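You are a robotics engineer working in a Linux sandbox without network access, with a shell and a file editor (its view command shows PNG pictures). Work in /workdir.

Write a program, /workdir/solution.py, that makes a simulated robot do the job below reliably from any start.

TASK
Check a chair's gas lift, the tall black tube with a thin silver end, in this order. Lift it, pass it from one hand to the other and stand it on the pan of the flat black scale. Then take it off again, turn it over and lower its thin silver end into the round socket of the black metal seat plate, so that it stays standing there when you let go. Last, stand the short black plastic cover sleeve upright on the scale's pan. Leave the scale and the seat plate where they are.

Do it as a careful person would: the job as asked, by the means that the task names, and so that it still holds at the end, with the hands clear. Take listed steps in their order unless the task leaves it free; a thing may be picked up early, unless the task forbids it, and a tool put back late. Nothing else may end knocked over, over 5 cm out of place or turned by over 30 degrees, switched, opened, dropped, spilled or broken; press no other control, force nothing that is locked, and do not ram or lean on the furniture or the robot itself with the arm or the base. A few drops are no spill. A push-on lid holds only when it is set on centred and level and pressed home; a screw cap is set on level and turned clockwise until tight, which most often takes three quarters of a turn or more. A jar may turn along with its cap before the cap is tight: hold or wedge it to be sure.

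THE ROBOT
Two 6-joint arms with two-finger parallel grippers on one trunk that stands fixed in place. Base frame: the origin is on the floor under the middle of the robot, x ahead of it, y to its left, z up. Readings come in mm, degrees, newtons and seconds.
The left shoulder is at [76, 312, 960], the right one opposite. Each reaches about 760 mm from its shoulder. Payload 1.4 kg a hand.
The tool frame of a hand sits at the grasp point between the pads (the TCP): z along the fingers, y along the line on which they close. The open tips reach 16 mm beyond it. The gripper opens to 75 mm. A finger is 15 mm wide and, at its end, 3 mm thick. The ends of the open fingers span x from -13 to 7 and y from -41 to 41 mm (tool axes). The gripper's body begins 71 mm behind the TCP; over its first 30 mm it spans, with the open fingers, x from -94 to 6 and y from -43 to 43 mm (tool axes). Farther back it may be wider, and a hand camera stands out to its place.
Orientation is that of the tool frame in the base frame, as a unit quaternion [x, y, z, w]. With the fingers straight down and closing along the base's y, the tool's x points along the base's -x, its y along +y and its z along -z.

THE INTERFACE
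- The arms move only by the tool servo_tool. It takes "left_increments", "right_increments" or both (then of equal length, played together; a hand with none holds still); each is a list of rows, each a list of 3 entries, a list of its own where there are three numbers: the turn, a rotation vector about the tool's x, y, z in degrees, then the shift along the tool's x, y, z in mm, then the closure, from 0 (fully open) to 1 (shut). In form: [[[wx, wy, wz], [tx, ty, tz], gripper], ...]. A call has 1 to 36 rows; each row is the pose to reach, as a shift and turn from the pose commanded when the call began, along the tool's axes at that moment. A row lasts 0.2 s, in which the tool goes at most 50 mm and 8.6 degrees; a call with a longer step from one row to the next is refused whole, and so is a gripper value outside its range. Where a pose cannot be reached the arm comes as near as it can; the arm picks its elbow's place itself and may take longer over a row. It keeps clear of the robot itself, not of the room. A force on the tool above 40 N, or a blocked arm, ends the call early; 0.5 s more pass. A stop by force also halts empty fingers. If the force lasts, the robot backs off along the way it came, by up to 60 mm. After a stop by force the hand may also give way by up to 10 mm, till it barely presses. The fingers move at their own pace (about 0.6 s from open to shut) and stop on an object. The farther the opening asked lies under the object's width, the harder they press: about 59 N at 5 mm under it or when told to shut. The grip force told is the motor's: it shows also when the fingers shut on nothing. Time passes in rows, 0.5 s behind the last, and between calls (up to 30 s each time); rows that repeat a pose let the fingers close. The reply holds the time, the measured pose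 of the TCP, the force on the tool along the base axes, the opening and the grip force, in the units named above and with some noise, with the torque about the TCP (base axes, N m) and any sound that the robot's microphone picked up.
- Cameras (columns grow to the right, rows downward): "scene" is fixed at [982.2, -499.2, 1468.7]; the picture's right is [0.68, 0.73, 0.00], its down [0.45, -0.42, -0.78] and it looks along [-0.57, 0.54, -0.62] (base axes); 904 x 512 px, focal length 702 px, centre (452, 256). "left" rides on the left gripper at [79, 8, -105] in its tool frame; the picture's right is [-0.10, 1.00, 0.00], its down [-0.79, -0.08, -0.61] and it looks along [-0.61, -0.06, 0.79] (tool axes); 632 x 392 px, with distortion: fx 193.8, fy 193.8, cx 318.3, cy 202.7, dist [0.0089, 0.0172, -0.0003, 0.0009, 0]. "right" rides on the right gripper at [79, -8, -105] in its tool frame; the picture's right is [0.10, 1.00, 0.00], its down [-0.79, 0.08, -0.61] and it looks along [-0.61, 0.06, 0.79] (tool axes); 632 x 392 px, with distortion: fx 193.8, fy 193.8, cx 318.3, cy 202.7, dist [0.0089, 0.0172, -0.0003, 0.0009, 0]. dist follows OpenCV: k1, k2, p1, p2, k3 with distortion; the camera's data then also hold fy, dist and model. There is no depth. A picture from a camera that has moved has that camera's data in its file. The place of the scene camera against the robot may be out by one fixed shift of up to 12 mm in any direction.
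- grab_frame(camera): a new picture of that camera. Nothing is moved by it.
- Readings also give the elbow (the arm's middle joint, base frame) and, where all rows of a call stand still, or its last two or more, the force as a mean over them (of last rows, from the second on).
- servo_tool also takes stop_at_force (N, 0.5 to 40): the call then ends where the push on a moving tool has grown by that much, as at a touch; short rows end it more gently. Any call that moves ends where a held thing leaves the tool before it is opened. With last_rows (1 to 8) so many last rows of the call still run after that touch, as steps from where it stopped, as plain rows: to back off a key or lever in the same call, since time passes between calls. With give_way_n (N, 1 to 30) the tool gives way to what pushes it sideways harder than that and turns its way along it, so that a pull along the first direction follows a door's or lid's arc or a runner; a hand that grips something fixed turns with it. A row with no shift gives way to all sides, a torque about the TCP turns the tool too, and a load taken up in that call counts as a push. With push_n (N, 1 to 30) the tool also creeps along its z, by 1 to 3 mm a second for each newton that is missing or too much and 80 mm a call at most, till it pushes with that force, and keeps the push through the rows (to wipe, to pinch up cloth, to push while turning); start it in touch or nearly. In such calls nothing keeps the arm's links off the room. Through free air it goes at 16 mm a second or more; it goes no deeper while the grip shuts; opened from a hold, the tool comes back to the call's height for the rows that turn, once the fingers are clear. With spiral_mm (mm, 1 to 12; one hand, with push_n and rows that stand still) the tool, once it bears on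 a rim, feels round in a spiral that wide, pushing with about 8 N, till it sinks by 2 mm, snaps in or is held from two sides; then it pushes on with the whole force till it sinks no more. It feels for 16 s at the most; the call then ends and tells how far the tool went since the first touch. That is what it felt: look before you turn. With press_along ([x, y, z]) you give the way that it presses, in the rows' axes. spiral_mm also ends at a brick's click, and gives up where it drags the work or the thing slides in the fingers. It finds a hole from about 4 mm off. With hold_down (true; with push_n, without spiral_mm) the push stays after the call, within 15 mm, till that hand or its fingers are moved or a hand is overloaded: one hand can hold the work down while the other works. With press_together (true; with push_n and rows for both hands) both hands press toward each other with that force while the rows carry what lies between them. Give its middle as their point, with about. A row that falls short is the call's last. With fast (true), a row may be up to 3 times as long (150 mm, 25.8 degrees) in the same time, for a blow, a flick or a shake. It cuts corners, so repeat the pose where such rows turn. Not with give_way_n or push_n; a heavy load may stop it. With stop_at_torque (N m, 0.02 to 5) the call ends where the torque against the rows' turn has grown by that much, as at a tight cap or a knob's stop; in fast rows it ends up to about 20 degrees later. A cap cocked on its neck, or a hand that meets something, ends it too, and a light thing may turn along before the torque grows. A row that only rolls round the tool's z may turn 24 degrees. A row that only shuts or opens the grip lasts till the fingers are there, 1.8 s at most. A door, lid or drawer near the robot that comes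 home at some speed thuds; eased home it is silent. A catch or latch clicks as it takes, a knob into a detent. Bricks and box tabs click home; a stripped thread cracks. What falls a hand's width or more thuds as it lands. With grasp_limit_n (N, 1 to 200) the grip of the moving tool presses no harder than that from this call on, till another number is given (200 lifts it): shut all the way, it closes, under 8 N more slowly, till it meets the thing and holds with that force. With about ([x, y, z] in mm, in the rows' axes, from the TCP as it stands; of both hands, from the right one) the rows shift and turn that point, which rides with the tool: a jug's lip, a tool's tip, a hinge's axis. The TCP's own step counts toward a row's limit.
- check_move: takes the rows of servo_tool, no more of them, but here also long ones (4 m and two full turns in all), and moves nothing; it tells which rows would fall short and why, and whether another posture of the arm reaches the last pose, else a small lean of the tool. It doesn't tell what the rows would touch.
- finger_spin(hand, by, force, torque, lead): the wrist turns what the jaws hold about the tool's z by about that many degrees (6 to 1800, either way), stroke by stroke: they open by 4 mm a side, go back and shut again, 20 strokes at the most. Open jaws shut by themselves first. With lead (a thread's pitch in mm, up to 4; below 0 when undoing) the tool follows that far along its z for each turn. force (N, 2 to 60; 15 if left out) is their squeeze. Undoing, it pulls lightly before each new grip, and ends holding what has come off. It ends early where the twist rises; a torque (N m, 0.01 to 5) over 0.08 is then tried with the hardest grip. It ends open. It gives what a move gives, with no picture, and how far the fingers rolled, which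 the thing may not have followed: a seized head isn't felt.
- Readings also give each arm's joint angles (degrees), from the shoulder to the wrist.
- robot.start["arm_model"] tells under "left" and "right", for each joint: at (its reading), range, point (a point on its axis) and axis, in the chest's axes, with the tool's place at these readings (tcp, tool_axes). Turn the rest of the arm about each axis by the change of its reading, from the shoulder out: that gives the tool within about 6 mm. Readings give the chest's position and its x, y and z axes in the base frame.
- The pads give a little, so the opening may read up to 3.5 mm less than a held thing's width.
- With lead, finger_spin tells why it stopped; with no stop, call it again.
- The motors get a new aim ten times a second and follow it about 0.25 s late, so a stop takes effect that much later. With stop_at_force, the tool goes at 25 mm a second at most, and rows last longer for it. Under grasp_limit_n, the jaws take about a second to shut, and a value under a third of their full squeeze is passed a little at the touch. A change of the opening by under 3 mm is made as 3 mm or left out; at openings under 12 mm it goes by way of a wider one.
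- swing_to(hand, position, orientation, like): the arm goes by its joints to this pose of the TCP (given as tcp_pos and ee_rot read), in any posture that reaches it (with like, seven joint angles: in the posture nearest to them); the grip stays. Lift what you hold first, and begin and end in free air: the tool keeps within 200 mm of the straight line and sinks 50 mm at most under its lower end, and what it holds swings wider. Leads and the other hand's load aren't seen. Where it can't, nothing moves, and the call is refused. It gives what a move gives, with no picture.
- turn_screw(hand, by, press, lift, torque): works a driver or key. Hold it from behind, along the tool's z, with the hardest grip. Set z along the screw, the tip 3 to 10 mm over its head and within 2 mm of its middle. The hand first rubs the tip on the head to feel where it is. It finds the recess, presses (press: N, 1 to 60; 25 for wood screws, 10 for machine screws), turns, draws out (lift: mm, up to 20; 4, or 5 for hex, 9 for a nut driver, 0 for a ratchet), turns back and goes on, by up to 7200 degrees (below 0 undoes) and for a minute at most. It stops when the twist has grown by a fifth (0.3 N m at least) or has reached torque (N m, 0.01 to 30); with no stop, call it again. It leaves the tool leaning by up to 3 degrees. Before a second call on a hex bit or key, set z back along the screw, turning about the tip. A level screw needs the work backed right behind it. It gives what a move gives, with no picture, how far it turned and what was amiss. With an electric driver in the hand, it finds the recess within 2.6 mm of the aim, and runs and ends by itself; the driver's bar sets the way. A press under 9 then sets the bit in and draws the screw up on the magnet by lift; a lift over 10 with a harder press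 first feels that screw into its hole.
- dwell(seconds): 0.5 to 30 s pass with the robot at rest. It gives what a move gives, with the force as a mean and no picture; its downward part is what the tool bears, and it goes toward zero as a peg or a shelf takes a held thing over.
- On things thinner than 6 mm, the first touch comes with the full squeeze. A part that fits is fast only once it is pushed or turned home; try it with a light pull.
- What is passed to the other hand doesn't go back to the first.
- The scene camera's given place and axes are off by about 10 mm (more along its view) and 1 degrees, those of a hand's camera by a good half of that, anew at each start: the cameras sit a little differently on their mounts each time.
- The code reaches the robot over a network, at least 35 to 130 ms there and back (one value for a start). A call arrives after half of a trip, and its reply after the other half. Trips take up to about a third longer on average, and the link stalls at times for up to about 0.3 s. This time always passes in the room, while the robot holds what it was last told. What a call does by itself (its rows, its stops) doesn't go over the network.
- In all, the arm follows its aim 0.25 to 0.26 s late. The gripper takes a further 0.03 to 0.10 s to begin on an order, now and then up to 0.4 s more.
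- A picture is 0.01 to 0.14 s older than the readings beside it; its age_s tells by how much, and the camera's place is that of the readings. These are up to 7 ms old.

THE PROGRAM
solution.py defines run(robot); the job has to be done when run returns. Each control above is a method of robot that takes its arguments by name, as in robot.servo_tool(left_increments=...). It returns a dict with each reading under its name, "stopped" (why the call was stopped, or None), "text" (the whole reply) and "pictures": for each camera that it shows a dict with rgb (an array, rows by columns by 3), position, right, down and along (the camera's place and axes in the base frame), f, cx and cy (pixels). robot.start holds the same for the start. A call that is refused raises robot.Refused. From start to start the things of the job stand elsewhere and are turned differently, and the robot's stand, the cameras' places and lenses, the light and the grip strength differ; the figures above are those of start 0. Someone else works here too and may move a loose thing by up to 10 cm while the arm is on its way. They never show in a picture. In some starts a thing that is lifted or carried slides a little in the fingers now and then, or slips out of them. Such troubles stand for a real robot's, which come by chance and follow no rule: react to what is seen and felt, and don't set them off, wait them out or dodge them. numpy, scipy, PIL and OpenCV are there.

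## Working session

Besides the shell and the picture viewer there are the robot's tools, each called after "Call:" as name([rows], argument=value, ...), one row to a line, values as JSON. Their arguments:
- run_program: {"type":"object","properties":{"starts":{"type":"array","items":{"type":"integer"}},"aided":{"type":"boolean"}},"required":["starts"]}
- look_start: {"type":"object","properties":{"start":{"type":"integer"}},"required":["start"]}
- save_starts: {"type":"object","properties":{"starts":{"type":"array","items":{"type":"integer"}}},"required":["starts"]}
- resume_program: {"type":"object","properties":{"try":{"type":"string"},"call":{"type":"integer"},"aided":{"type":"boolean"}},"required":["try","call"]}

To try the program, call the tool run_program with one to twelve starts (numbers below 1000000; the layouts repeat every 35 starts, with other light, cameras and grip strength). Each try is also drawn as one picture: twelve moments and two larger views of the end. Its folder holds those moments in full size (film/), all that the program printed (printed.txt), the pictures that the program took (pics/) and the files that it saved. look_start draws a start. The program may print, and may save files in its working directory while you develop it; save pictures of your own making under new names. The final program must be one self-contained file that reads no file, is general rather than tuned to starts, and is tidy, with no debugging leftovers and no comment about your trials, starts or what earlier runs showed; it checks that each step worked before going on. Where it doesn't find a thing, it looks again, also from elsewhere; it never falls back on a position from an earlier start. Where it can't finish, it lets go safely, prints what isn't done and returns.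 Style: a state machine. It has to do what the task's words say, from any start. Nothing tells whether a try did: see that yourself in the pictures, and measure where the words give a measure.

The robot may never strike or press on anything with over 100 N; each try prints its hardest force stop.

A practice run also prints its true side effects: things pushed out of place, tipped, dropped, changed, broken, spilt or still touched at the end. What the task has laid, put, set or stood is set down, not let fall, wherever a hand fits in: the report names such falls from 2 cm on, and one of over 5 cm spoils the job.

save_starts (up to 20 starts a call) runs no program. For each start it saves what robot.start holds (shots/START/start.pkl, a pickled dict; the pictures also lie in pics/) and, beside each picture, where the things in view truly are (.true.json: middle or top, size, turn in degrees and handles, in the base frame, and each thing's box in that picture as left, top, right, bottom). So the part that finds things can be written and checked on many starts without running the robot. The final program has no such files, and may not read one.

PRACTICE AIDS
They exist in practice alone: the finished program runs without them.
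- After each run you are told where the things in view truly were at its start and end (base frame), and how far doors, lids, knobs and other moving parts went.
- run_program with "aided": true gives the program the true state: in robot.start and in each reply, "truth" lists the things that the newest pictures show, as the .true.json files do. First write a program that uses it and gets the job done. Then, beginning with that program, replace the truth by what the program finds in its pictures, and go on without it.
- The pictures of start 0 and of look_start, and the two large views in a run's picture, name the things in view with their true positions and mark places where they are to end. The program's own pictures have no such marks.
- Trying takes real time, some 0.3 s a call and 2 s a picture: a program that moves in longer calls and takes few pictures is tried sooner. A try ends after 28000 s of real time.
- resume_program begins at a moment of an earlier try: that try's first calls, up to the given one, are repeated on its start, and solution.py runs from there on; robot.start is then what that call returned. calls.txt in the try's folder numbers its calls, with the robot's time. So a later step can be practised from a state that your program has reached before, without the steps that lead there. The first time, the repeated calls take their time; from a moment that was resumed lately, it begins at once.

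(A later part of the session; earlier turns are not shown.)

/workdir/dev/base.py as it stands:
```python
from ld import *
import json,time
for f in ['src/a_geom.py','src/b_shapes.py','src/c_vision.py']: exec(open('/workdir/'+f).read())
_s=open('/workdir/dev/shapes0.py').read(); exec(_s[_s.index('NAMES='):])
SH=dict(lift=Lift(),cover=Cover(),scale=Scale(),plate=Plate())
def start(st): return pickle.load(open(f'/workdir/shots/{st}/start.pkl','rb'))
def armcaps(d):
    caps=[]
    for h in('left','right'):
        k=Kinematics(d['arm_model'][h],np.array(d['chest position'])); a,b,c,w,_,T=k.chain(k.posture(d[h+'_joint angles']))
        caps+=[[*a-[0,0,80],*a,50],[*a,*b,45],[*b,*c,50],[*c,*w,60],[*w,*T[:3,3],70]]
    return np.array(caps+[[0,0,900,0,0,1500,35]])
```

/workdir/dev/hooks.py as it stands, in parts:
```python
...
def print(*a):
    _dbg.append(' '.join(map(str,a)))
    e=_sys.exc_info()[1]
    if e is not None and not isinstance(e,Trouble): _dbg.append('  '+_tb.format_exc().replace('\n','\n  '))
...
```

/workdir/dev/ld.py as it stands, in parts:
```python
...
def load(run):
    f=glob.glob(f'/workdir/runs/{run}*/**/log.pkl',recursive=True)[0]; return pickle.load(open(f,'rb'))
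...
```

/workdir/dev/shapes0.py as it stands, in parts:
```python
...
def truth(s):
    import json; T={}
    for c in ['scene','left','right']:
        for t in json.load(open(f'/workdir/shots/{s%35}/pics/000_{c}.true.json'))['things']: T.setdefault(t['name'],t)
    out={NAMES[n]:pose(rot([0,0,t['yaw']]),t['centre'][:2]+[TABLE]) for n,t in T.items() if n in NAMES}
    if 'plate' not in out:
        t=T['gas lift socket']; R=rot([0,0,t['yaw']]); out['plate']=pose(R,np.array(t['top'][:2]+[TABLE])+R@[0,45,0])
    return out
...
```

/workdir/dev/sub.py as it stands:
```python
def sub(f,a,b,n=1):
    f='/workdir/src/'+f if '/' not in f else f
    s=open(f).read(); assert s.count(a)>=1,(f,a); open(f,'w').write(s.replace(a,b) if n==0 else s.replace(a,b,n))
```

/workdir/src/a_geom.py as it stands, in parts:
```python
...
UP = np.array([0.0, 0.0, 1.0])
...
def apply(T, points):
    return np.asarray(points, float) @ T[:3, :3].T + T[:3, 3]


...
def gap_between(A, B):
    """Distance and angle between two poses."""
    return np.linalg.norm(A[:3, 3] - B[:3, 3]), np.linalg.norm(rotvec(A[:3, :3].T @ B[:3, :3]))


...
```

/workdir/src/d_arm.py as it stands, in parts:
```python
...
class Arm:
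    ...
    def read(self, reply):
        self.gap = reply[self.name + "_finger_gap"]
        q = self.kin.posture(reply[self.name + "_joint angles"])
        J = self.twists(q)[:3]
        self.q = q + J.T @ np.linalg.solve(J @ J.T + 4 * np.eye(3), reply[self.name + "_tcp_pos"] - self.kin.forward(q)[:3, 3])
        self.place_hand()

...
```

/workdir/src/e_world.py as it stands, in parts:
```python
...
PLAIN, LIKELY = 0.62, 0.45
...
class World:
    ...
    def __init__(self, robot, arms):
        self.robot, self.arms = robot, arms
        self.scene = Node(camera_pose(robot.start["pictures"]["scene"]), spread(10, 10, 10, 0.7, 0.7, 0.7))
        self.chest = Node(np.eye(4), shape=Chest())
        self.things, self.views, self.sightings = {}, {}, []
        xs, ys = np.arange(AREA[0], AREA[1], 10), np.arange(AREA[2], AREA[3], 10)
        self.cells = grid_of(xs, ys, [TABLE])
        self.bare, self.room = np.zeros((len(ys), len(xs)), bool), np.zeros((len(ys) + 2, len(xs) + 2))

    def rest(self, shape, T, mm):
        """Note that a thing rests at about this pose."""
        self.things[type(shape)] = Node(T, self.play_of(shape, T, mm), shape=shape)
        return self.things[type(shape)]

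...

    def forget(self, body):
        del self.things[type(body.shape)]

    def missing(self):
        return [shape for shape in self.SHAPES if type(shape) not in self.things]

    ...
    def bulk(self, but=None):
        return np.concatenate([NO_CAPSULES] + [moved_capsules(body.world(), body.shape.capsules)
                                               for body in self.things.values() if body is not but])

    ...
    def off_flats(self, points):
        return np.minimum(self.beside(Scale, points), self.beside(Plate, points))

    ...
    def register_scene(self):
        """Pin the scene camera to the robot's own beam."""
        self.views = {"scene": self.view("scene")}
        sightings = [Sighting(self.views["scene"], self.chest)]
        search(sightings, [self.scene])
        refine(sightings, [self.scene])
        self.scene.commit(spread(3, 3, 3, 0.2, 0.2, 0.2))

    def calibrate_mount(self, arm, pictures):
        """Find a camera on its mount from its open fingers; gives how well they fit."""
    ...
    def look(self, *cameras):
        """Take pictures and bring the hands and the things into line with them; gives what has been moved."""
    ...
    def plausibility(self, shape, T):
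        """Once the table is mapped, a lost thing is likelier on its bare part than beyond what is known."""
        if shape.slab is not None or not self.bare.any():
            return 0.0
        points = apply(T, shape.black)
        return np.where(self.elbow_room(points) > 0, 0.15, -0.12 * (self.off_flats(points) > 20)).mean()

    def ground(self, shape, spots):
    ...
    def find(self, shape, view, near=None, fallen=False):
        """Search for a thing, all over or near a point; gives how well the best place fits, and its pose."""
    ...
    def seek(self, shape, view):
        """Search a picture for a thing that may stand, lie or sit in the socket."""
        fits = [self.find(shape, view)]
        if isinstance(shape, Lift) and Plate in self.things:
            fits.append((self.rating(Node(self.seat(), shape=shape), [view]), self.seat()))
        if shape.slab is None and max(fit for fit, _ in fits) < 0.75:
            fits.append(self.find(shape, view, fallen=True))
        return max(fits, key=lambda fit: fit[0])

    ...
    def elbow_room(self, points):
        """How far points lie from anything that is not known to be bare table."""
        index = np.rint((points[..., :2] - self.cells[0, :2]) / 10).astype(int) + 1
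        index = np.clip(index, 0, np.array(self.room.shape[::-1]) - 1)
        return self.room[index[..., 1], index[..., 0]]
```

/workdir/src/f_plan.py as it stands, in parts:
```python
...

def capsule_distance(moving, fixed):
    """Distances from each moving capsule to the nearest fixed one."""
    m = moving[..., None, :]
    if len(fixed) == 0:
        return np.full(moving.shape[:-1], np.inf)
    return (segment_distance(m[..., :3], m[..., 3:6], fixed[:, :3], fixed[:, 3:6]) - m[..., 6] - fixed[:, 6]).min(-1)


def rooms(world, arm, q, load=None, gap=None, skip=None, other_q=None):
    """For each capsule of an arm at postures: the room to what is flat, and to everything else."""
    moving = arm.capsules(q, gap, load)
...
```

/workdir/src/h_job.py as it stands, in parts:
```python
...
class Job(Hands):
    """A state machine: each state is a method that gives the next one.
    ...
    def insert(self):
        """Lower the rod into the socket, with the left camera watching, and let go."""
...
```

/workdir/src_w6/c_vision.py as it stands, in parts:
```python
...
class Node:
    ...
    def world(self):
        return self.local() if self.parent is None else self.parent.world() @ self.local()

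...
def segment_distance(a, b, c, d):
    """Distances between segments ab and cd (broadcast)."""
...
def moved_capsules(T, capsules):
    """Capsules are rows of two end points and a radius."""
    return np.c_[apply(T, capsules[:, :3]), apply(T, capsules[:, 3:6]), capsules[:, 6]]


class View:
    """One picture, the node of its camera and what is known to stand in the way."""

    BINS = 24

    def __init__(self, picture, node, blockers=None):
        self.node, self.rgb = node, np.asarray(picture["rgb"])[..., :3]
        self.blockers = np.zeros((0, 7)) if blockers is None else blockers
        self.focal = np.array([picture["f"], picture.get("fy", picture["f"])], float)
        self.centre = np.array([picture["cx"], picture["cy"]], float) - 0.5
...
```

```bash
cd /workdir; cat dev/hooks.py | head -120; cat dev/replay.py; cat dev/show.sh; head -30 runs/024_start58/dbg.txt | cut -c1-220; ls shots | tr '\n' ' '; ls shots/0; ls dev
```

```text
# ---- development hooks
import traceback as _tb, functools as _ft, sys as _sys
np.set_printoptions(suppress=True,linewidth=200,precision=1)
import builtins as _bi
_dbg=[]
def print(*a):
    _dbg.append(' '.join(map(str,a)))
    e=_sys.exc_info()[1]
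    if e is not None and not isinstance(e,Trouble): _dbg.append('  '+_tb.format_exc().replace('\n','\n  '))
def _f(v): return '['+' '.join(f'{x:.1f}' for x in np.ravel(v))+']'
_look=World.look
def _hook_look(W,*c):
    t0=_tm.process_time(); out=_look(W,*c); r=W.robot; n=len(r.log)-1
    tr={}
    for e in r.log[-len(c)-1:]:
        for t in e[2].get('truth',[]): tr[t['name']]=t
    s=f'  L{n} '+''.join(x[0] for x in W.views)+' '+' '.join(k.name[:2]+':'+'/'.join('-' if a is None else f'{a*100:.0f}' for a in [W.shown(b,v) for v in W.views.values()]) for k,b in W.things.items())
    held=any(a.load is not None for a in W.arms.values())
    for k,name,mid in((Lift,'gas lift',145),(Cover,'gas lift cover',31)):
        if k in W.things and (k is Lift)!=(Lift in W.things and Plate in W.things and W.in_socket() and (held or W.things[Lift].parent is None and _state[0] in('take_cover','stand_cover','inspect'))):
            b=W.things[k]; T=b.world(); p=apply(T,[0,0,mid]); s+=f' | {_f(p)} t{angle_between(T[:3,2],UP):.1f}'
            if name in tr: s+=f" err {_f(p-tr[name]['centre'])} {tr[name]['tilt']}"
            if b.parent: G=inverse(b.local()); s+=f' s{G[2,3]:.0f} dip{-np.degrees(np.arcsin(G[2,2])):.0f} dep{G[:2,3]@unit(G[:2,2]):.0f}'
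            if k is Lift and T[2,2]<-.9 and Plate in W.things: s+=' tip '+_f(W.tip())
    print(s+f' {_tm.process_time()-t0:.1f}s')
    cv2.imwrite(f'v{n:03d}.jpg',np.hstack([cv2.copyMakeBorder(draw(v,W.sightings,z=1),0,512-v.rgb.shape[0],0,0,0) for v in W.views.values()])[...,::-1])
    return out
World.look=_hook_look
def _wrap(cls,name,after=None,before=None):
    f=getattr(cls,name)
    @_ft.wraps(f)
    def g(s,*a,**k):
        if before: before(s,*a)
        out=f(s,*a,**k)
        if after: after(s,out,*a)
        return out
    setattr(cls,name,g)
def _pose_err(a,T): H=a.hand.world(); return _f(H[:3,3]-T[:3,3])+_f(rotvec(H[:3,:3]@T[:3,:3].T))
def _tip(a):
    if a.load is not None and isinstance(a.load.shape,Lift) and a.load.world()[2,2]<-.9: return ' tip '+_f(_job[0].world.tip())
    return ''
_wrap(Arm,'line',lambda a,o,T,*r:print(f'  {len(a.robot.log)-1} line',a.name[0],_pose_err(a,T)+_tip(a)))
_wrap(Arm,'grip',lambda a,o,c:print(f'  {len(a.robot.log)-1} grip',a.name[0],c,a.gap))
_wrap(Arm,'follow',lambda a,o,p,mm=28,*r:mm>20 and print(f'  {len(a.robot.log)-1} go',a.name[0],len(p),np.round(p[-1]).astype(int).tolist(),_pose_err(a,a.pose_at(p[-1]))))
_wrap(Hands,'hold_for',lambda s,o,a,*r:print('  hold',a.name,round(o[0],1),None if o[1] is None else _f(inverse(o[1])[:3,3])+f' dip {-np.degrees(np.arcsin(inverse(o[1])[2,2])):.0f}'))
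_wrap(World,'find',lambda s,o,sh,*r:print('  find',sh.name,round(o[0],2),_f(o[1][:3,3])+_f(o[1][:3,2])))
_wrap(World,'reconsider',lambda s,o:o and print('  reconsidered'))
_wrap(World,'calibrate_mount',lambda s,o,a,v:print('  mount',a.name,round(o,2),_f(a.mount.root@a.mount.z)))
_state=['']; _job=[None]
def _enter(s,n):
    _state[0]=n; print('STATE',n,len(s.left.robot.log)-1,'t',max(e[2].get('t',0) for e in s.left.robot.log))
for _n in 'survey search chart take_lift pass_over weigh stand_aside lay_down insert fetch_cover unseat take_cover stand_cover inspect recover give_up'.split():
    _wrap(Job,_n,before=lambda s,_n=_n:_enter(s,_n))
def run(robot):
    robot=Recorder(robot); job=None
    try:
        job=_job[0]=Job(robot); job.run()
    except Exception: print('EXC',_tb.format_exc().splitlines()[-1]); print('  '+_tb.format_exc().replace('\n','\n  '))
    finally:
        robot.save()
        if job:
            W=job.world; cv2.imwrite('bare.png',W.bare.T[::-1,::-1].astype(np.uint8)*255)
            for a in job.arms: print(' ',a.name,'law',_f(a.law.T*10),'err',_f(a.error))
        open('dbg.txt','w').write('\n'.join(_dbg)+'\n')
        _bi.print('\n'.join(l[:110] for l in _dbg if not l.startswith((' ','STATE'))).replace('The gas lift is weighed and stands in the socket; the cover sleeve stands on the scale.','OK')[-600:])
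"""replay(run): runs the current sources against the logged replies; returns the job at the point of divergence/end"""
from base import *
import sys,os,traceback
class End(Exception): pass
class Replay:
    class Refused(Exception): pass
    def __init__(s,log,stop=None): s.all=log; s.start=log[0][2]; s.log=[log[0]]; s.stop=stop or len(log)
    def __getattr__(s,name):
        def g(**k):
            i=len(s.log)
            if i>=min(len(s.all),s.stop): raise End(f'end at {i}')
            if s.all[i][0]!=name or (name=='grab_frame' and s.all[i][1]!=k): raise End(f'diverged at {i}: {name} vs {s.all[i][0]}')
            s.log.append(s.all[i]); return s.all[i][2]
        return g
def replay(run,stop=None,own=True,hooks=False):
    d=glob.glob(f'/workdir/runs/{run}*')[0]
    src=open(d+'/solution.py').read() if own else open('/workdir/solution.py').read()
    if not hooks: src=src[:src.index('# ---- development hooks')]
    G={}; os.makedirs('/tmp/rp',exist_ok=True); os.chdir('/tmp/rp'); open('/tmp/rp/sol.py','w').write(src); exec(compile(src,'/tmp/rp/sol.py','exec'),G)
    r=Replay(load(run),stop); J=G['Job'](r); loc=[]
    try: J.run()
    except Exception as e:
        print('replay:',repr(e)); loc=[f.f_locals for f,_ in traceback.walk_tb(e.__traceback__)]
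    return J,G,loc
#!/bin/sh
# show.sh RUN FROM TO : debug lines
sed -n "/$2/,/$3/p" /workdir/runs/$1*/dbg.txt | grep -v '^$' | sed 's/ [0-9.]*s$//' | cut -c1-${W:-230}
STATE survey 0 t 0.0
  find seat plate 0.86 [572.2 -301.8 715.0][0.0 0.0 1.0]
  find scale 0.8 [491.0 -28.9 715.0][0.0 0.0 1.0]
  find gas lift 0.36 [817.0 -767.6 715.0][0.0 0.0 1.0]
  find cover sleeve 0.7 [759.1 2.4 715.0][0.0 0.0 1.0]
  L2 s se:95 sc:97 co:98 0.3s
  mount left 0.93 [0.2 4.2 -16.5 -0.2 0.0 -0.1]
  mount right 0.83 [-1.7 -1.9 5.8 0.9 0.0 -0.4]
  3 go r 1 [-20, -5, -10, 40, 0, 0] [-0.8 0.1 2.1][-0.1 -0.3 -0.3]
  mount right 0.97 [-1.5 -2.1 5.8 0.8 -0.1 -0.5]
  L7 slr se:94/88/- sc:96/91/- co:97/-/- 0.4s
STATE search 7 t 10.4
  L10 slr se:94/88/- sc:96/91/- co:97/-/- 0.4s
  find gas lift 0.38 [485.2 108.5 715.0][0.0 0.0 1.0]
  find gas lift 0.4 [684.8 -219.7 732.4][-0.6 -0.8 0.0]
  find gas lift 0.6 [483.3 110.2 715.0][0.0 0.0 1.0]
  find gas lift 0.65 [553.4 -168.9 740.4][-0.5 -0.9 -0.0]
  find gas lift 0.38 [949.9 -719.2 715.0][0.0 0.0 1.0]
  find gas lift 0.29 [1086.3 -780.7 739.8][-0.9 0.4 0.0]
  L13 slr se:94/84/- sc:96/91/- co:97/-/- ga:59/87/- | [490.5 -295.6 732.4] t90.2 err [6.5 -403.6 -127.6] 0 0.8s
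STATE chart 13 t 10.4
  14 go r 1 [12, 8, -10, 85, 0, 0] [-0.2 0.1 -3.5][0.1 0.6 0.2]
  L16 sr se:94/94 sc:96/97 co:97/98 ga:64/70 | [491.4 -295.9 732.1] t90.2 err [7.4 -403.9 -127.9] 0 0.9s
  17 go r 1 [-24, 12, -12, 85, 0, 0] [-1.4 1.4 1.4][0.0 0.5 -0.1]
  L19 sr se:94/88 sc:96/95 co:98/99 ga:64/47 | [492.2 -296.6 731.4] t90.3 err [8.2 -404.6 -128.6] 0 0.9s
STATE take_lift 19 t 28.6
  hold left -inf None
  hold right -inf None
  hold left -inf None
  hold right -inf None
0 1 10 11 12 13 14 15 16 17 18 19 2 20 21 22 23 24 25 26 27 28 29 3 30 31 32 33 34 4 5 6 7 8 9 pics
start.pkl
b_shapes_base.py
base.py
cal1.py
caps.py
ctl.py
ctl2.py
ctl3.py
det1.py
e1.py
e1b.py
e2.py
e3.py
efit.py
exp1.py
exp2.py
exp3.py
exp4.py
exp5.py
exp6.py
fake.py
feas.py
feas2.py
feas3.py
fit1.py
fit2.py
fit3.py
fit4.py
fit5.py
hooks.py
kin0.py
ld.py
lead
lead0.py
lead1.py
mk.sh
mock.py
pre.py
rec.py
replay.py
rows
rows.py
shape.pkl
shapes0.py
show.sh
sub.py
t1.py
t10.py
t11.py
t12.py
t13.py
t14.py
t15.py
t16.py
t17.py
t18.py
t19.py
t2.py
t3.py
t4.py
t5.py
t6.py
t7.py
t8.py
t9.py
tools_list.py
top.py
```

Call:
save_starts(starts=[58,100,101,102,103,104,105,106,107,108,109,110,111,112,113,114,115,116,117,118])

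```text
shots/58: start.pkl, pics/000_scene.true.json, pics/000_right.true.json, pics/000_left.true.json
shots/100: start.pkl, pics/000_scene.true.json, pics/000_right.true.json, pics/000_left.true.json
shots/101: start.pkl, pics/000_scene.true.json, pics/000_right.true.json, pics/000_left.true.json
shots/102: start.pkl, pics/000_scene.true.json, pics/000_right.true.json, pics/000_left.true.json
shots/103: start.pkl, pics/000_scene.true.json, pics/000_right.true.json, pics/000_left.true.json
shots/104: start.pkl, pics/000_scene.true.json, pics/000_right.true.json, pics/000_left.true.json
shots/105: start.pkl, pics/000_scene.true.json, pics/000_right.true.json, pics/000_left.true.json
shots/106: start.pkl, pics/000_scene.true.json, pics/000_right.true.json, pics/000_left.true.json
shots/107: start.pkl, pics/000_scene.true.json, pics/000_right.true.json, pics/000_left.true.json
shots/108: start.pkl, pics/000_scene.true.json, pics/000_right.true.json, pics/000_left.true.json
shots/109: start.pkl, pics/000_scene.true.json, pics/000_right.true.json, pics/000_left.true.json
shots/110: start.pkl, pics/000_scene.true.json, pics/000_right.true.json, pics/000_left.true.json
shots/111: start.pkl, pics/000_scene.true.json, pics/000_right.true.json, pics/000_left.true.json
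shots/112: start.pkl, pics/000_scene.true.json, pics/000_right.true.json, pics/000_left.true.json
shots/113: start.pkl, pics/000_scene.true.json, pics/000_right.true.json, pics/000_left.true.json
shots/114: start.pkl, pics/000_scene.true.json, pics/000_right.true.json, pics/000_left.true.json
shots/115: start.pkl, pics/000_scene.true.json, pics/000_right.true.json, pics/000_left.true.json
shots/116: start.pkl, pics/000_scene.true.json, pics/000_right.true.json, pics/000_left.true.json
shots/117: start.pkl, pics/000_scene.true.json, pics/000_right.true.json, pics/000_left.true.json
shots/118: start.pkl, pics/000_scene.true.json, pics/000_right.true.json, pics/000_left.true.json
```

View /workdir/runs/024_start58/v013.jpg

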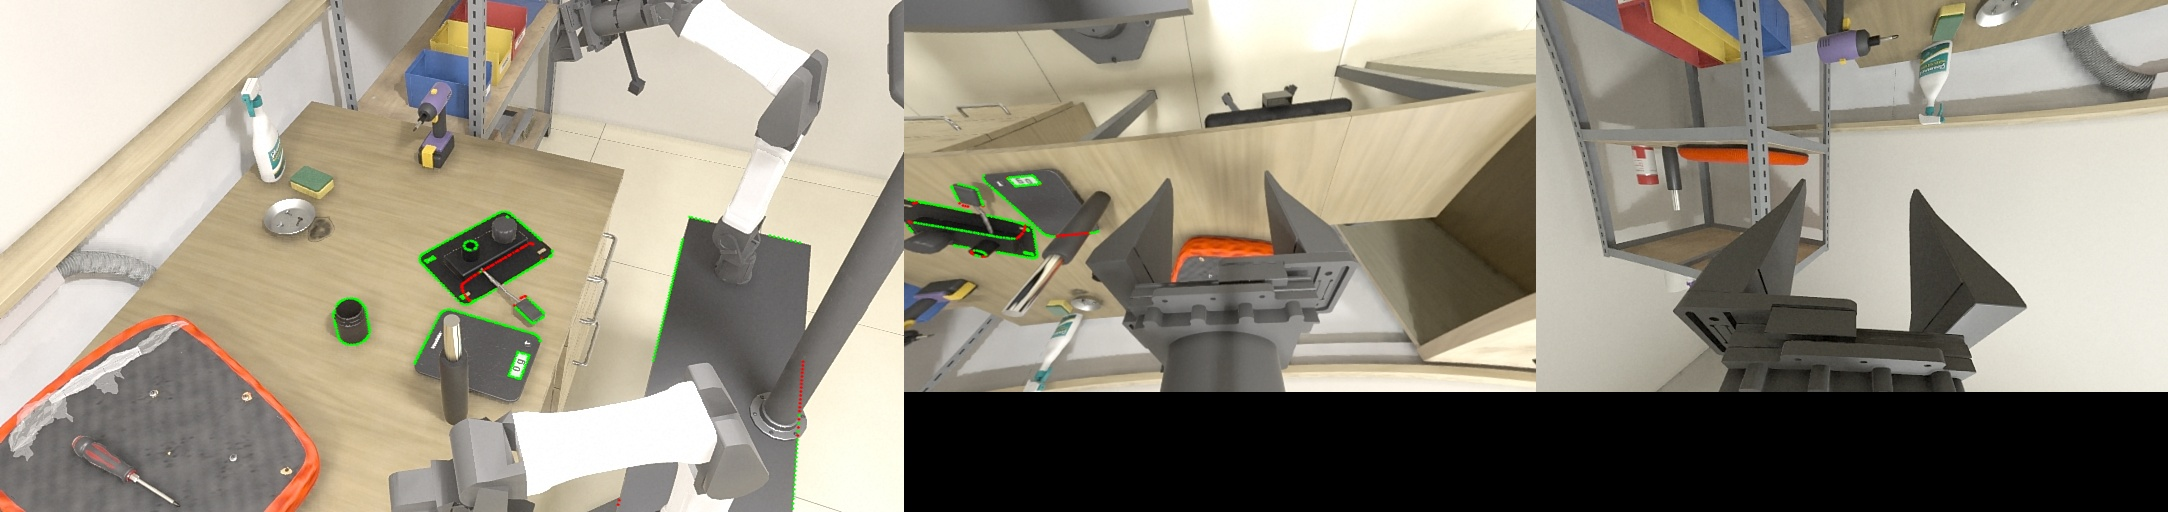

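```bash
cd /workdir; cat dev/base.py; cat dev/det1.py | head -60; cat dev/fake.py | head -80; python3 -c "
import json;print(json.load(open('shots/58/pics/000_scene.true.json')))" | cut -c1-1500
```

```text
from ld import *
import json,time
for f in ['src/a_geom.py','src/b_shapes.py','src/c_vision.py']: exec(open('/workdir/'+f).read())
_s=open('/workdir/dev/shapes0.py').read(); exec(_s[_s.index('NAMES='):])
SH=dict(lift=Lift(),cover=Cover(),scale=Scale(),plate=Plate())
def start(st): return pickle.load(open(f'/workdir/shots/{st}/start.pkl','rb'))
def armcaps(d):
    caps=[]
    for h in('left','right'):
        k=Kinematics(d['arm_model'][h],np.array(d['chest position'])); a,b,c,w,_,T=k.chain(k.posture(d[h+'_joint angles']))
        caps+=[[*a-[0,0,80],*a,50],[*a,*b,45],[*b,*c,50],[*c,*w,60],[*w,*T[:3,3],70]]
    return np.array(caps+[[0,0,900,0,0,1500,35]])
exec(open('base.py').read())
import sys
AREA=(220,988,-640,512)
def facing(eye): return [pose(rot([0,0,0]))]
def spun(eye): return [pose(rot([0,0,a])) for a in range(0,180,6)]
for st in range(int(sys.argv[1]),35,2):
    d=start(st); p=d['pictures']['scene']; t0=time.time()
    cam=Node(campose(p),spread(10,10,10,.7,.7,.7)); v=View(p,cam,armcaps(d)); chest=Node(np.eye(4),shape=Chest())
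    S=[Sighting(v,chest)]; search(S,[cam]); refine(S,[cam]); out=f'{st} chest {support(S)[0]:.2f} '
    B={}; TR=truth(st)
    for k,rests in(('plate',spun),('scale',spun),('lift',facing),('cover',facing)):
        C=[]
        for T in scan(v,SH[k],rests,AREA):
            for flip in((0,180) if rests is spun else (0,)):
                b=Node(T@pose(rot([0,0,flip])),spread(8,8,4,0,0,4 if rests is spun else 0),shape=SH[k]); s=[Sighting(v,b,B.values())]
                refine(s,[b],(6,4,2)); sh,hits=support(s); C.append((hits/(hits/max(sh,.01)+25),blackness(v,b),b))
        C.sort(key=lambda c:-c[0]-.3*c[1]); b=C[0][2]; T=b.world(); T[2,3]=TABLE; b.reset(T,spread(5,5,0,0,0,2 if rests is spun else 0)); B[k]=b
        other=[c for c in C if gap_between(c[2].world(),T)[0]>30]; flip=[c for c in C if gap_between(c[2].world(),T)[0]<30 and gap_between(c[2].world(),T)[1]>90]
        out+=f'| {k} {C[0][0]:.2f},{C[0][1]:.1f} '+(f'fl {flip[0][0]:.2f} ' if flip else '')+(f'o {other[0][0]:.2f},{other[0][1]:.1f} ' if other else '')
    S=[Sighting(v,b,B.values()) for b in list(B.values())+[chest]]; refine(S,[cam]+list(B.values()))
    out+=' ERR '+' '.join(f'{gap_between(B[k].world(),TR[k])[0]:.1f}'+(f'/{gap_between(B[k].world(),TR[k])[1]:.0f}' if k in('plate','scale') else '') for k in B)
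    print(out,f'{time.time()-t0:.0f}s',flush=True)
"""A kinematic stand-in for the robot, to exercise planning and the state machine without pictures."""
from base import *
import sys,io
for f in sorted(glob.glob('/workdir/src/[d-h]_*.py')): exec(open(f).read())
def play(commands,**o):
    for a,c in commands.items():
        a.aim=c[-1]; q=a.aim.copy()
        for _ in range(3): q=a.aim-(a.command(q)-q)
        a.q=q; a.place_hand()
        if a.load is not None:
            W=a.W; T=a.load.world(); sh=a.load.shape
            if T[2,2]<-.7: low=W.tip()[2]-31
            else: P,pt=levelled(sh,T); low=pt[2]-(0 if upright(T) else sh.RADIUS)-TABLE-18*(W.beside(Scale,pt[None])[0]<0)
            if low<0: a.q=a.posture_for(raised(a.hand.world(),-low))[0]; a.place_hand()
        a.gap=75 if not a.closure else a.want
class FakeRobot:
    class Refused(Exception): pass
    def __init__(s,st): s.start=start(st)
def fake(st,edit=None,verbose=False):
    J=Job(FakeRobot(st)); W=J.world; T=truth(st)
    if edit: edit(T)
    for k in T: W.rest(SH[k],T[k],.5)
    log=[]
    for a in J.arms: a.W=W; a.learn=lambda *x:None; a.law[:,1:3]=1e-3; a.sample_view=W.view(a.name,J.robot.start['pictures'][a.name])
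    W.views={c:W.view(c,J.robot.start['pictures'][c]) for c in ('scene','right','left')}
    W.look=lambda *c:[]; W.confirms=lambda *a:True; W.shown=lambda *a:1
    def chart():
        c=W.cells; ok=(c[:,0]>270)&(c[:,0]<900)&(c[:,1]>-750)&(c[:,1]<350)&(W.beside(Scale,c)>10)&(W.beside(Plate,c)>15)&~((c[:,0]>720)&(c[:,1]<-550))
        W.bare=ok.reshape(W.bare.shape); W.room=10*cv2.distanceTransform(np.pad(W.bare.astype(np.uint8),1),cv2.DIST_L2,5)-5; return J.decide
    J.chart=chart; W.map_table=lambda v:None; J.survey=J.decide
    co=J.close_on
    def close_on(arm,body,grip,spin):
        arm.want=2*(14 if inverse(grip)[2,3]>191 else body.shape.RADIUS); co(arm,body,grip,spin)
        G=inverse(grip); log.append(f'{arm.name[0]}:{G[2,3]:.0f}/{-np.degrees(np.arcsin(G[2,2])):.0f}/{G[0,3]:.0f} e{ease_of(arm,arm.q):.0f}')
    J.close_on=close_on
    fc=J.fetch_cover
    def fetch_cover():
        p=J.cover.world()[:2,3].copy(); a=J.holder; o=fc(); d=J.cover.world()[:2,3]-p
        if d.any(): log.append(f"FETCH {d.round()} lean {angle_between(J.lift.world()[:3,2],UP):.0f}")
        return o
    J.fetch_cover=fetch_cover
    lg=J.let_go
    def let_go(arm,T,mm): log.append(f'@{T[0,3]:.0f},{T[1,3]:.0f} e{ease_of(arm,arm.q):.0f}'+(f' c{np.linalg.norm(apply(inverse(W.things[Scale].world()),T[:3,3])[:2]-[0,18]):.0f}' if abs(T[2,3]-733)<1 else '')); return lg(arm,T,mm)
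    J.let_go=let_go
    state=J.decide; t0=time.time(); n=0
    while state is not None and n<40:
        n+=1
        if verbose and state.__name__!='decide': log.append(state.__name__)
        try: state=state()
        except Trouble as e: log.append(f'TROUBLE {state.__name__} {e}'); break
    return J,' | '.join(log)+f' {time.time()-t0:.0f}s'
if __name__=='__main__':
    for st in map(int,sys.argv[1:]): print(st,fake(st)[1],flush=True)
{'time_s': 0.0, 'things': [{'name': 'gas lift', 'centre': [484.0, 108.0, 860.0], 'size': [50.0, 50.0, 290.0], 'yaw': 88.0, 'tilt': 0, 'foot_top_z': [715.0, 1005.0], 'box': [439, 314, 469, 426]}, {'name': 'parts scale pan', 'top': [508.0, -31.0, 733.0], 'size': [146.0, 140.0], 'yaw': -90.0}, {'name': 'gas lift socket', 'top': [596.0, -268.0, 746.0], 'size': [28.0, 28.0], 'yaw': 148.0}, {'name': 'gas lift cover', 'centre': [758.0, -1.0, 746.0], 'size': [68.0, 68.0, 62.0], 'yaw': -70.0, 'tilt': 0, 'foot_top_z': [715.0, 777.0], 'box': [334, 305, 370, 345]}, {'name': 'height lever', 'centre': [442.0, -172.0, 746.0], 'moves': 'turns', 'axis': [-0.53, -0.85, 0.0], 'pivot': [579.0, -257.0, 731.0], 'now': -0.0, 'shut_open': [0.0, 6.0], 'box': [480, 268, 545, 323]}, {'name': 'parts scale tare button', 'centre': [404.0, -86.0, 734.0], 'handles': [[404.0, -86.0, 736.0]], 'moves': 'slides', 'axis': [0.0, 0.0, -1.0], 'now': -0.0, 'shut_open': [0.0, 2.0], 'box': [523, 340, 532, 348]}, {'name': 'parts scale', 'centre': [490.0, -31.0, 724.0], 'size': [170.0, 220.0, 18.0], 'yaw': -90.0, 'tilt': 0, 'foot_top_z': [715.0, 733.0], 'box': [414, 310, 541, 403]}, {'name': 'tilt tension knob', 'centre': [544.0, -350.0, 764.0], 'moves': 'turns', 'axis': [0.0, 0.0, -1.0], 'pivot': [544.0, -350.0, 744.0], 'now': 0.0, 'shut_open': [0.0, 720.0], 'box': [492, 216, 517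, 244]}, {'name': 'seat plate', 'centre': [572.0, -306.0, 746.0], 'size': [184.0, 264.0, 62.0], 'yaw': 148.0, 'tilt': 0, 'foot_top_z': [715.0,
```

```bash
cd /workdir; cp -r src src_w7; cat > dev/det2.py <<'EOF'
"""detection on saved starts with the current sources: scene survey, then per-view true / false ratings for lift and cover"""
from base import *
import sys
for f in sorted(glob.glob('/workdir/src/[d-h]_*.py')): exec(open(f).read())
class Still:
    class Refused(Exception): pass
    def __init__(s,st): s.start=start(st)
    def grab_frame(s,camera): return s.start
def setup(st):
    J=Job(Still(st)); W=J.world; W.register_scene(); T=truth(st); out=''
    for k in ('plate','scale','lift','cover'):
        shape=[s for s in W.SHAPES if type(s) is type(SH[k])][0]
        fit,P=W.find(shape,W.views['scene']); ok=gap_between(P,T[k])[0]<25
        out+=f' {k[:2]} {fit:.2f}'+('' if ok else '!')
        if fit>PLAIN: W.rest(shape,P,6)
    J.look()
    for a in J.arms: W.calibrate_mount(a,[J.robot.start['pictures'][a.name]])
    J.look(*J.arms)
    return J,T,out
if __name__=='__main__':
  for st in map(int,sys.argv[1:]):
    try: J,T,out=setup(st)
    except Trouble as e: print(st,'TROUBLE',e); continue
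    W=J.world
    for k in ('lift',):
        shape=[s for s in W.SHAPES if type(s) is type(SH[k])][0]
        keep=W.things.pop(type(shape),None)
        for name,v in W.views.items():
            fit,P=W.find(shape,v); ok=gap_between(P,T[k])[0]<25
            f2,P2=W.find(shape,v,fallen=True)
            out+=f' | {name[0]} {fit:.2f}'+('' if ok else '!')+f' ly {f2:.2f}'
    print(st,out,flush=True)
EOF
cd dev; time (echo 58 $(seq 100 118) | tr ' ' '\n' | xargs -P 2 -n 5 python3 det2.py | sort -n)
```

```text
58  pl 0.86 sc 0.80 li 0.36! co 0.70 | s 0.35 ly 0.45 | l 0.61 ly 0.60 | r 0.74 ly 0.42
100  pl 0.77 sc 0.54 li 0.67 co 0.64 | s 0.65 ly 0.42 | l 0.64 ly 0.31 | r 0.72 ly 0.49
101  pl 0.85 sc 0.79 li 0.74 co 0.73 | s 0.74 ly 0.36 | l 0.61 ly 0.43 | r 0.77 ly 0.59
102  pl 0.85 sc 0.83 li 0.75 co 0.67 | s 0.77 ly 0.41 | l 0.68 ly 0.34 | r 0.69 ly 0.41
103  pl 0.89 sc 0.81 li 0.80 co 0.72 | s 0.80 ly 0.38 | l 0.68 ly 0.50 | r 0.71 ly 0.37
104  pl 0.88 sc 0.81 li 0.78 co 0.74 | s 0.78 ly 0.41 | l 0.53 ly 0.34 | r 0.78 ly 0.51
105  pl 0.83 sc 0.65 li 0.76 co 0.73 | s 0.76 ly 0.53 | l 0.65 ly 0.54 | r 0.77 ly 0.47
106  pl 0.85 sc 0.82 li 0.81 co 0.76 | s 0.81 ly 0.49 | l 0.70 ly 0.55 | r 0.75 ly 0.44
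107  pl 0.82 sc 0.81 li 0.74 co 0.78 | s 0.74 ly 0.45 | l 0.50 ly 0.41 | r 0.74 ly 0.54
108  pl 0.88 sc 0.62 li 0.73 co 0.71 | s 0.76 ly 0.44 | l 0.70 ly 0.33 | r 0.78 ly 0.51
109  pl 0.85 sc 0.82 li 0.79 co 0.78 | s 0.79 ly 0.49 | l 0.31! ly 0.44 | r 0.73 ly 0.41
110  pl 0.80 sc 0.74 li 0.54 co 0.68 | s 0.52 ly 0.38 | l 0.68 ly 0.38 | r 0.32! ly 0.48
111  pl 0.89 sc 0.82 li 0.78 co 0.79 | s 0.79 ly 0.45 | l 0.63 ly 0.45 | r 0.79 ly 0.37
112  pl 0.86 sc 0.75 li 0.77 co 0.71 | s 0.77 ly 0.56 | l 0.53 ly 0.34 | r 0.83 ly 0.43
113  pl 0.85 sc 0.84 li 0.79 co 0.77 | s 0.79 ly 0.45 | l 0.56 ly 0.47 | r 0.65 ly 0.52
114  pl 0.86 sc 0.80 li 0.78 co 0.76 | s 0.78 ly 0.43 | l 0.64 ly 0.42 | r 0.64 ly 0.59
115  pl 0.85 sc 0.62 li 0.73 co 0.73 | s 0.73 ly 0.50 | l 0.64 ly 0.47 | r 0.26! ly 0.40
116  pl 0.82 sc 0.82 li 0.74 co 0.67 | s 0.71 ly 0.46 | l 0.57 ly 0.38 | r 0.78 ly 0.37
117  pl 0.90 sc 0.82 li 0.80 co 0.76 | s 0.80 ly 0.49 | l 0.38! ly 0.43 | r 0.72 ly 0.46
118  pl 0.76 sc 0.45! li 0.70 co 0.74 | s 0.69 ly 0.41 | l 0.50! ly 0.30 | r 0.68 ly 0.58
real	2m1.688s
user	3m55.699s
sys	0m0.821s
```

```bash
cd /workdir; cat > /tmp/e1.py <<'EOF'
import sys; sys.path.insert(0,'/workdir/dev')
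from sub import sub
sub('e_world.py','''        self.things, self.views, self.sightings = {}, {}, []
''','''        self.things, self.views, self.sightings, self.last_seen = {}, {}, [], {}
''')
sub('e_world.py','''    def forget(self, body):
        del self.things[type(body.shape)]
''','''    def forget(self, body):
        """Note that a thing isn't where it was taken to be, and may have fallen."""
        del self.things[type(body.shape)]
        self.ruled_out.setdefault(body.shape, []).append(apply(body.world(), body.shape.BALANCE * UP))
''')
sub('e_world.py','self.sightings, self.last_seen = {}, {}, [], {}','self.sightings, self.ruled_out = {}, {}, [], {}')
sub('e_world.py','''        """Once the table is mapped, a lost thing is likelier on its bare part than beyond what is known."""
        if shape.slab is not None or not self.bare.any():
            return 0.0
        points = apply(T, shape.black)
        return np.where(self.elbow_room(points) > 0, 0.15, -0.12 * (self.off_flats(points) > 20)).mean()
''','''        """A thing is less likely inside another or where it was ruled out, and likelier on the bare table."""
        middle, points = apply(T, shape.BALANCE * UP), apply(T, shape.black)
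        marks = -0.12 * min(2, sum(np.linalg.norm(middle - spot) < 40 for spot in self.ruled_out.get(shape, [])))
        if shape.slab is None:
            others = self.bulk(self.things.get(type(shape)))
            marks -= 0.2 * (capsule_distance(moved_capsules(T, shape.capsules), others).min() < -18)
            if self.bare.any():
                marks += np.where(self.elbow_room(points) > 0, 0.15, -0.12 * (self.off_flats(points) > 20)).mean()
        return marks
''')
sub('e_world.py','''        if shape.slab is None and max(fit for fit, _ in fits) < 0.75:
''','''        if shape.slab is None and shape in self.ruled_out and max(fit for fit, _ in fits) < 0.75:
''')
sub('f_plan.py','''def capsule_distance(moving, fixed):
    """Distances from each moving capsule to the nearest fixed one."""
    m = moving[..., None, :]
    if len(fixed) == 0:
        return np.full(moving.shape[:-1], np.inf)
    return (segment_distance(m[..., :3], m[..., 3:6], fixed[:, :3], fixed[:, 3:6]) - m[..., 6] - fixed[:, 6]).min(-1)


''','')
sub('c_vision.py','''class View:
''','''def capsule_distance(moving, fixed):
    """Distances from each moving capsule to the nearest fixed one."""
    m = moving[..., None, :]
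    if len(fixed) == 0:
        return np.full(moving.shape[:-1], np.inf)
    return (segment_distance(m[..., :3], m[..., 3:6], fixed[:, :3], fixed[:, 3:6]) - m[..., 6] - fixed[:, 6]).min(-1)


class View:
''')
EOF
python3 /tmp/e1.py; cat dev/sub.py; W=200 sh dev/show.sh 024_start59 'STATE weigh' 'STATE insert' | cut -c1-200
```

```text
def sub(f,a,b,n=1):
    f='/workdir/src/'+f if '/' not in f else f
    s=open(f).read(); assert s.count(a)>=1,(f,a); open(f,'w').write(s.replace(a,b) if n==0 else s.replace(a,b,n))
STATE weigh 53 t 91.1
  54 go l 1 [42, -15, 0, 85, 0, 0] [-0.4 -0.8 0.9][-0.2 -0.1 -0.2]
  55 go r 2 [38, 15, 45, -48, -1, -1] [1.2 1.2 2.6][0.5 -0.8 0.3]
  L57 sr se:99/- sc:95/- ga:91/85 co:99/83 | [457.5 -2.4 931.2] t1.1 err [0.5 -0.4 0.2] 1 s129 dip18 dep-2
  58 line r [-0.7 -0.5 -2.1][-0.1 0.5 -0.1]
  L60 sr se:99/- sc:96/- ga:89/83 co:99/92 | [457.2 -4.9 890.2] t0.6 err [0.2 -0.9 0.2] 1 s129 dip18 dep-1
  61 line r [2.1 2.2 9.2][1.1 -0.8 -0.1]
  L64 sr se:99/- sc:96/- ga:88/85 co:99/88 | [461.1 -0.7 877.5] t0.2 err [0.1 -0.7 -0.5] 0 s130 dip17 dep-1
  65 grip r 0.0 75.0
  66 line r [1.1 1.7 3.5][0.5 -0.4 0.1]
  L68 sr se:98/- sc:96/- ga:93/81 co:99/92 | [461.3 -0.3 878.0] t0.0 err [0.3 -0.3 0.0] 0
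STATE take_lift 69 t 126.7
  hold right -0.2 [-2.0 0.0 128.0] dip 18
  L71 sr se:98/- sc:97/- ga:93/80 co:99/91 | [461.3 -0.3 878.0] t0.0 err [0.3 -0.3 0.0] 0
  72 line r [-0.2 -1.1 0.2][0.4 -0.1 -0.2]
  L74 sr se:99/- sc:96/96 ga:90/77 co:99/91 | [461.3 -0.3 878.0] t0.0 err [0.3 -0.3 0.0] 0
  75 line r [1.0 0.2 2.3][0.3 -0.1 -0.2]
  L77 sr se:99/- sc:96/- ga:90/78 co:99/89 | [461.4 -0.4 878.0] t0.0 err [0.4 -0.4 0.0] 0
  78 grip r 1.0 49.2
Trouble in take_lift: stopped in row 6 (right hand): the held thing left the tool; the commanded pose is now the measured one
STATE recover 80 t 141.1
  L85 slr se:99/-/- sc:92/-/- ga:3/-/17 co:99/-/- | [483.3 12.7 1018.9] t19.5 err [26.3 13.7 139.9] 1 s129 dip19 dep-1
STATE lay_down 85 t 145.5
  87 go r 2 [-12, 26, 35, 29, 19, 75] [13.2 6.8 13.3][2.4 -2.9 -0.3]
  reconsidered
  L89 sr se:98/92 sc:84/- ga:54/48 co:99/- | [385.3 -234.3 825.3] t71.5 err [-4.7 -78.3 26.3] 72 s163 dip39 dep30
  L91 sr se:98/92 sc:84/- ga:58/49 co:99/- | [385.7 -227.8 822.8] t71.7 err [-4.3 -71.8 23.8] 72 s170 dip39 dep30
  92 line r [4.2 14.6 23.6][6.5 0.3 -2.6]
  L94 sr se:98/97 sc:86/- ga:51/58 co:99/- | [376.5 -264.8 772.6] t85.5 err [-2.5 -68.8 5.6] 85 s172 dip50 dep26
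  95 line r [6.6 16.1 63.0][10.4 2.3 -3.9]
  reconsidered
  L98 sr se:98/8 sc:89/- ga:28/59 co:99/- | [371.2 -254.9 746.9] t75.2 err [-10.8 -46.9 -26.1] 83 s191 dip59 dep24
  99 line r [-1.3 -11.2 27.9][-0.0 1.5 1.0]
  100 grip r 0.0 74.5
  101 line r [2.0 0.9 2.0][-0.0 -0.0 0.1]
  find seat plate 0.72 [536.3 -309.5 715.0][0.0 0.0 1.0]
  L103 sr se:98/56 sc:91/3 ga:71/16 co:99/54 | [381.0 -242.9 739.8] t90.0 err [-3.0 -13.9 -3.2] 95
Trouble in lay_down: the seat plate has been moved
STATE recover 103 t 190.7
  L107 slr se:98/-/56 sc:91/-/3 ga:71/-/17 co:99/-/52 | [381.0 -242.5 739.8] t90.0 err [-3.0 -13.5 -3.2] 95
STATE take_lift 107 t 194.0
  hold right -1.3 [-2.0 -0.0 112.0] dip -18
  109 go r 2 [34, 25, 14, 58, -14, -60] [-0.3 -0.4 -1.3][0.3 0.1 0.0]
  L111 sr se:98/97 sc:91/- ga:74/18 co:99/92 | [381.2 -242.5 739.8] t90.0 err [-2.8 -13.5 -3.2] 95
  112 go r 2 [34, 33, 16, 47, -13, -63] [0.8 -0.3 0.4][-0.5 -0.2 0.2]
  L114 sr se:98/96 sc:96/- ga:79/12 co:99/95 | [381.3 -242.6 739.8] t90.0 err [-2.7 -13.6 -3.2] 95
  L116 sr se:98/97 sc:96/- ga:45/71 co:99/96 | [383.1 -227.4 739.8] t90.0 err [-0.9 1.6 -3.2] 95
  117 line r [-0.7 -0.8 0.5][0.2 0.3 0.0]
  L119 sr se:98/95 sc:95/- ga:45/66 co:99/97 | [383.1 -227.3 739.9] t90.0 err [-0.9 1.7 -3.1] 95
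  120 line r [-0.0 -0.1 3.0][-0.4 0.0 0.2]
  L122 sr se:98/94 sc:94/- ga:55/61 co:99/- | [383.2 -227.3 740.1] t90.2 err [-0.8 1.7 -2.9] 95
  123 grip r 1.0 49.2
  125 line r [1.3 0.6 -1.9][0.1 -0.2 0.1]
  L127 sr se:98/95 sc:93/- ga:77/71 co:99/95 | [385.5 -230.0 790.1] t93.5 err [-0.5 -2.0 -0.9] 95 s109 dip-21 dep-3
STATE insert 127 t 230.3
```

```bash
cd /workdir; python3 - <<'EOF'
import sys; sys.path.insert(0,'dev')
import cv2, numpy as np
ims=[cv2.imread(f'runs/024_start59/v{n:03d}.jpg') for n in (77,85,89,98)]
w=max(i.shape[1] for i in ims)
ims=[cv2.copyMakeBorder(i,0,0,0,w-i.shape[1],0) for i in ims]
cv2.imwrite('/tmp/a.png',cv2.resize(np.vstack(ims),None,fx=.8,fy=.8,interpolation=cv2.INTER_AREA))
import pickle
L=pickle.load(open('runs/024_start59/log.pkl','rb'))
for i in range(78,88):
    e=L[i]; print(i,e[0],{k:(len(v) if isinstance(v,list) else v) for k,v in e[1].items()}); 
    if e[0]!='grab_frame': print('   ',e[2]['right_tcp_pos'],e[2]['right_finger_gap'],e[2]['right_ft_force'],e[2]['stopped'],e[2].get('sound'), e[2]['text'][:200].replace('\n',' | '))
    for t in e[2].get('truth',[]):
        if t['name']=='gas lift': print('    ',t['centre'],t['tilt'])
EOF
```

```text
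78 servo_tool {'right_increments': 6, 'grasp_limit_n': 200}
    [449.6, 4.4, 883.1] 49.2 [-2.2, -2.5, 1.0] None None t: 136.7 | left_tcp_pos: [217.7, 442.1, 1096.5] | left_ee_rot: [-0.353, 0.92, 0.06, 0.161] | left_ft_force: [0.2, -0.4, -0.6] | left_mean force: [0.42, -0.11, -0.13] | left_wrist_torque: [0.03, -0.04, -0.01] | le
     [461.0, 0.0, 878.0] 0
79 servo_tool {'right_increments': 9}
    [451.3, 4.2, 887.6] 49.2 [1.0, 0.3, -9.8] None None t: 139.1 | left_tcp_pos: [217.7, 442.1, 1096.6] | left_ee_rot: [-0.353, 0.92, 0.06, 0.161] | left_ft_force: [0.6, -0.7, 0.1] | left_mean force: [0.31, 0.09, -0.1] | left_wrist_torque: [0.05, -0.01, -0.02] | left_
     [462.0, 0.0, 878.0] 0
80 servo_tool {'right_increments': 15}
    [471.1, 17.6, 1019.4] 23.8 [0.0, -0.1, 0.2] stopped in row 6 (right hand): the held thing left the tool; the commanded pose is now the measured one None t: 141.1 | left_tcp_pos: [217.8, 442.1, 1096.5] | left_ee_rot: [-0.353, 0.92, 0.06, 0.161] | left_ft_force: [0.2, -1.2, 0.4] | left_wrist_torque: [-0.03, -0.01, 0.01] | left_finger_gap: 74.8 | left_gripper_force:
     [458.0, -3.0, 878.0] 1
81 servo_tool {'left_increments': 7}
    [471.1, 17.6, 1019.4] 23.8 [0.2, -0.1, 0.1] None None t: 143.1 | left_tcp_pos: [217.8, 442.1, 1096.6] | left_ee_rot: [-0.353, 0.92, 0.06, 0.161] | left_ft_force: [0.2, 0.5, -0.2] | left_mean force: [0.09, -0.05, -0.12] | left_wrist_torque: [-0.02, -0.02, -0.02] | le
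     [458.0, -3.0, 878.0] 1
82 servo_tool {'right_increments': 9}
    [471.7, 17.5, 1024.9] 23.8 [0.7, 0.8, -9.2] None None t: 145.5 | left_tcp_pos: [217.8, 442.1, 1096.6] | left_ee_rot: [-0.353, 0.92, 0.06, 0.161] | left_ft_force: [0.2, 1.2, 0.2] | left_mean force: [0.04, -0.14, -0.38] | left_wrist_torque: [-0.04, -0.01, 0.0] | left_
     [457.0, -1.0, 879.0] 1
83 grab_frame {'camera': 'scene'}
     [457.0, -1.0, 879.0] 1
84 grab_frame {'camera': 'left'}
     [457.0, -1.0, 879.0] 1
85 grab_frame {'camera': 'right'}
     [457.0, -1.0, 879.0] 1
86 servo_tool {'right_increments': 36}
    [455.8, -232.2, 840.2] 23.8 [-0.3, 0.7, -1.2] None None t: 157.9 | left_tcp_pos: [217.8, 442.1, 1096.6] | left_ee_rot: [-0.353, 0.92, 0.06, 0.161] | left_ft_force: [0.4, 0.1, 0.5] | left_wrist_torque: [0.03, -0.05, -0.03] | left_finger_gap: 74.8 | left_gripper_force: 
     [431.0, -130.0, 811.0] 66
87 servo_tool {'right_increments': 18}
    [383.2, -264.5, 809.7] 23.8 [0.3, 2.5, -2.8] None None t: 162.1 | left_tcp_pos: [217.8, 442.1, 1096.6] | left_ee_rot: [-0.353, 0.92, 0.06, 0.161] | left_ft_force: [0.4, -0.4, 0.2] | left_mean force: [0.2, -0.53, 0.06] | left_wrist_torque: [0.01, 0.02, 0.0] | left_fin
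     [390.0, -156.0, 799.0] 72
```

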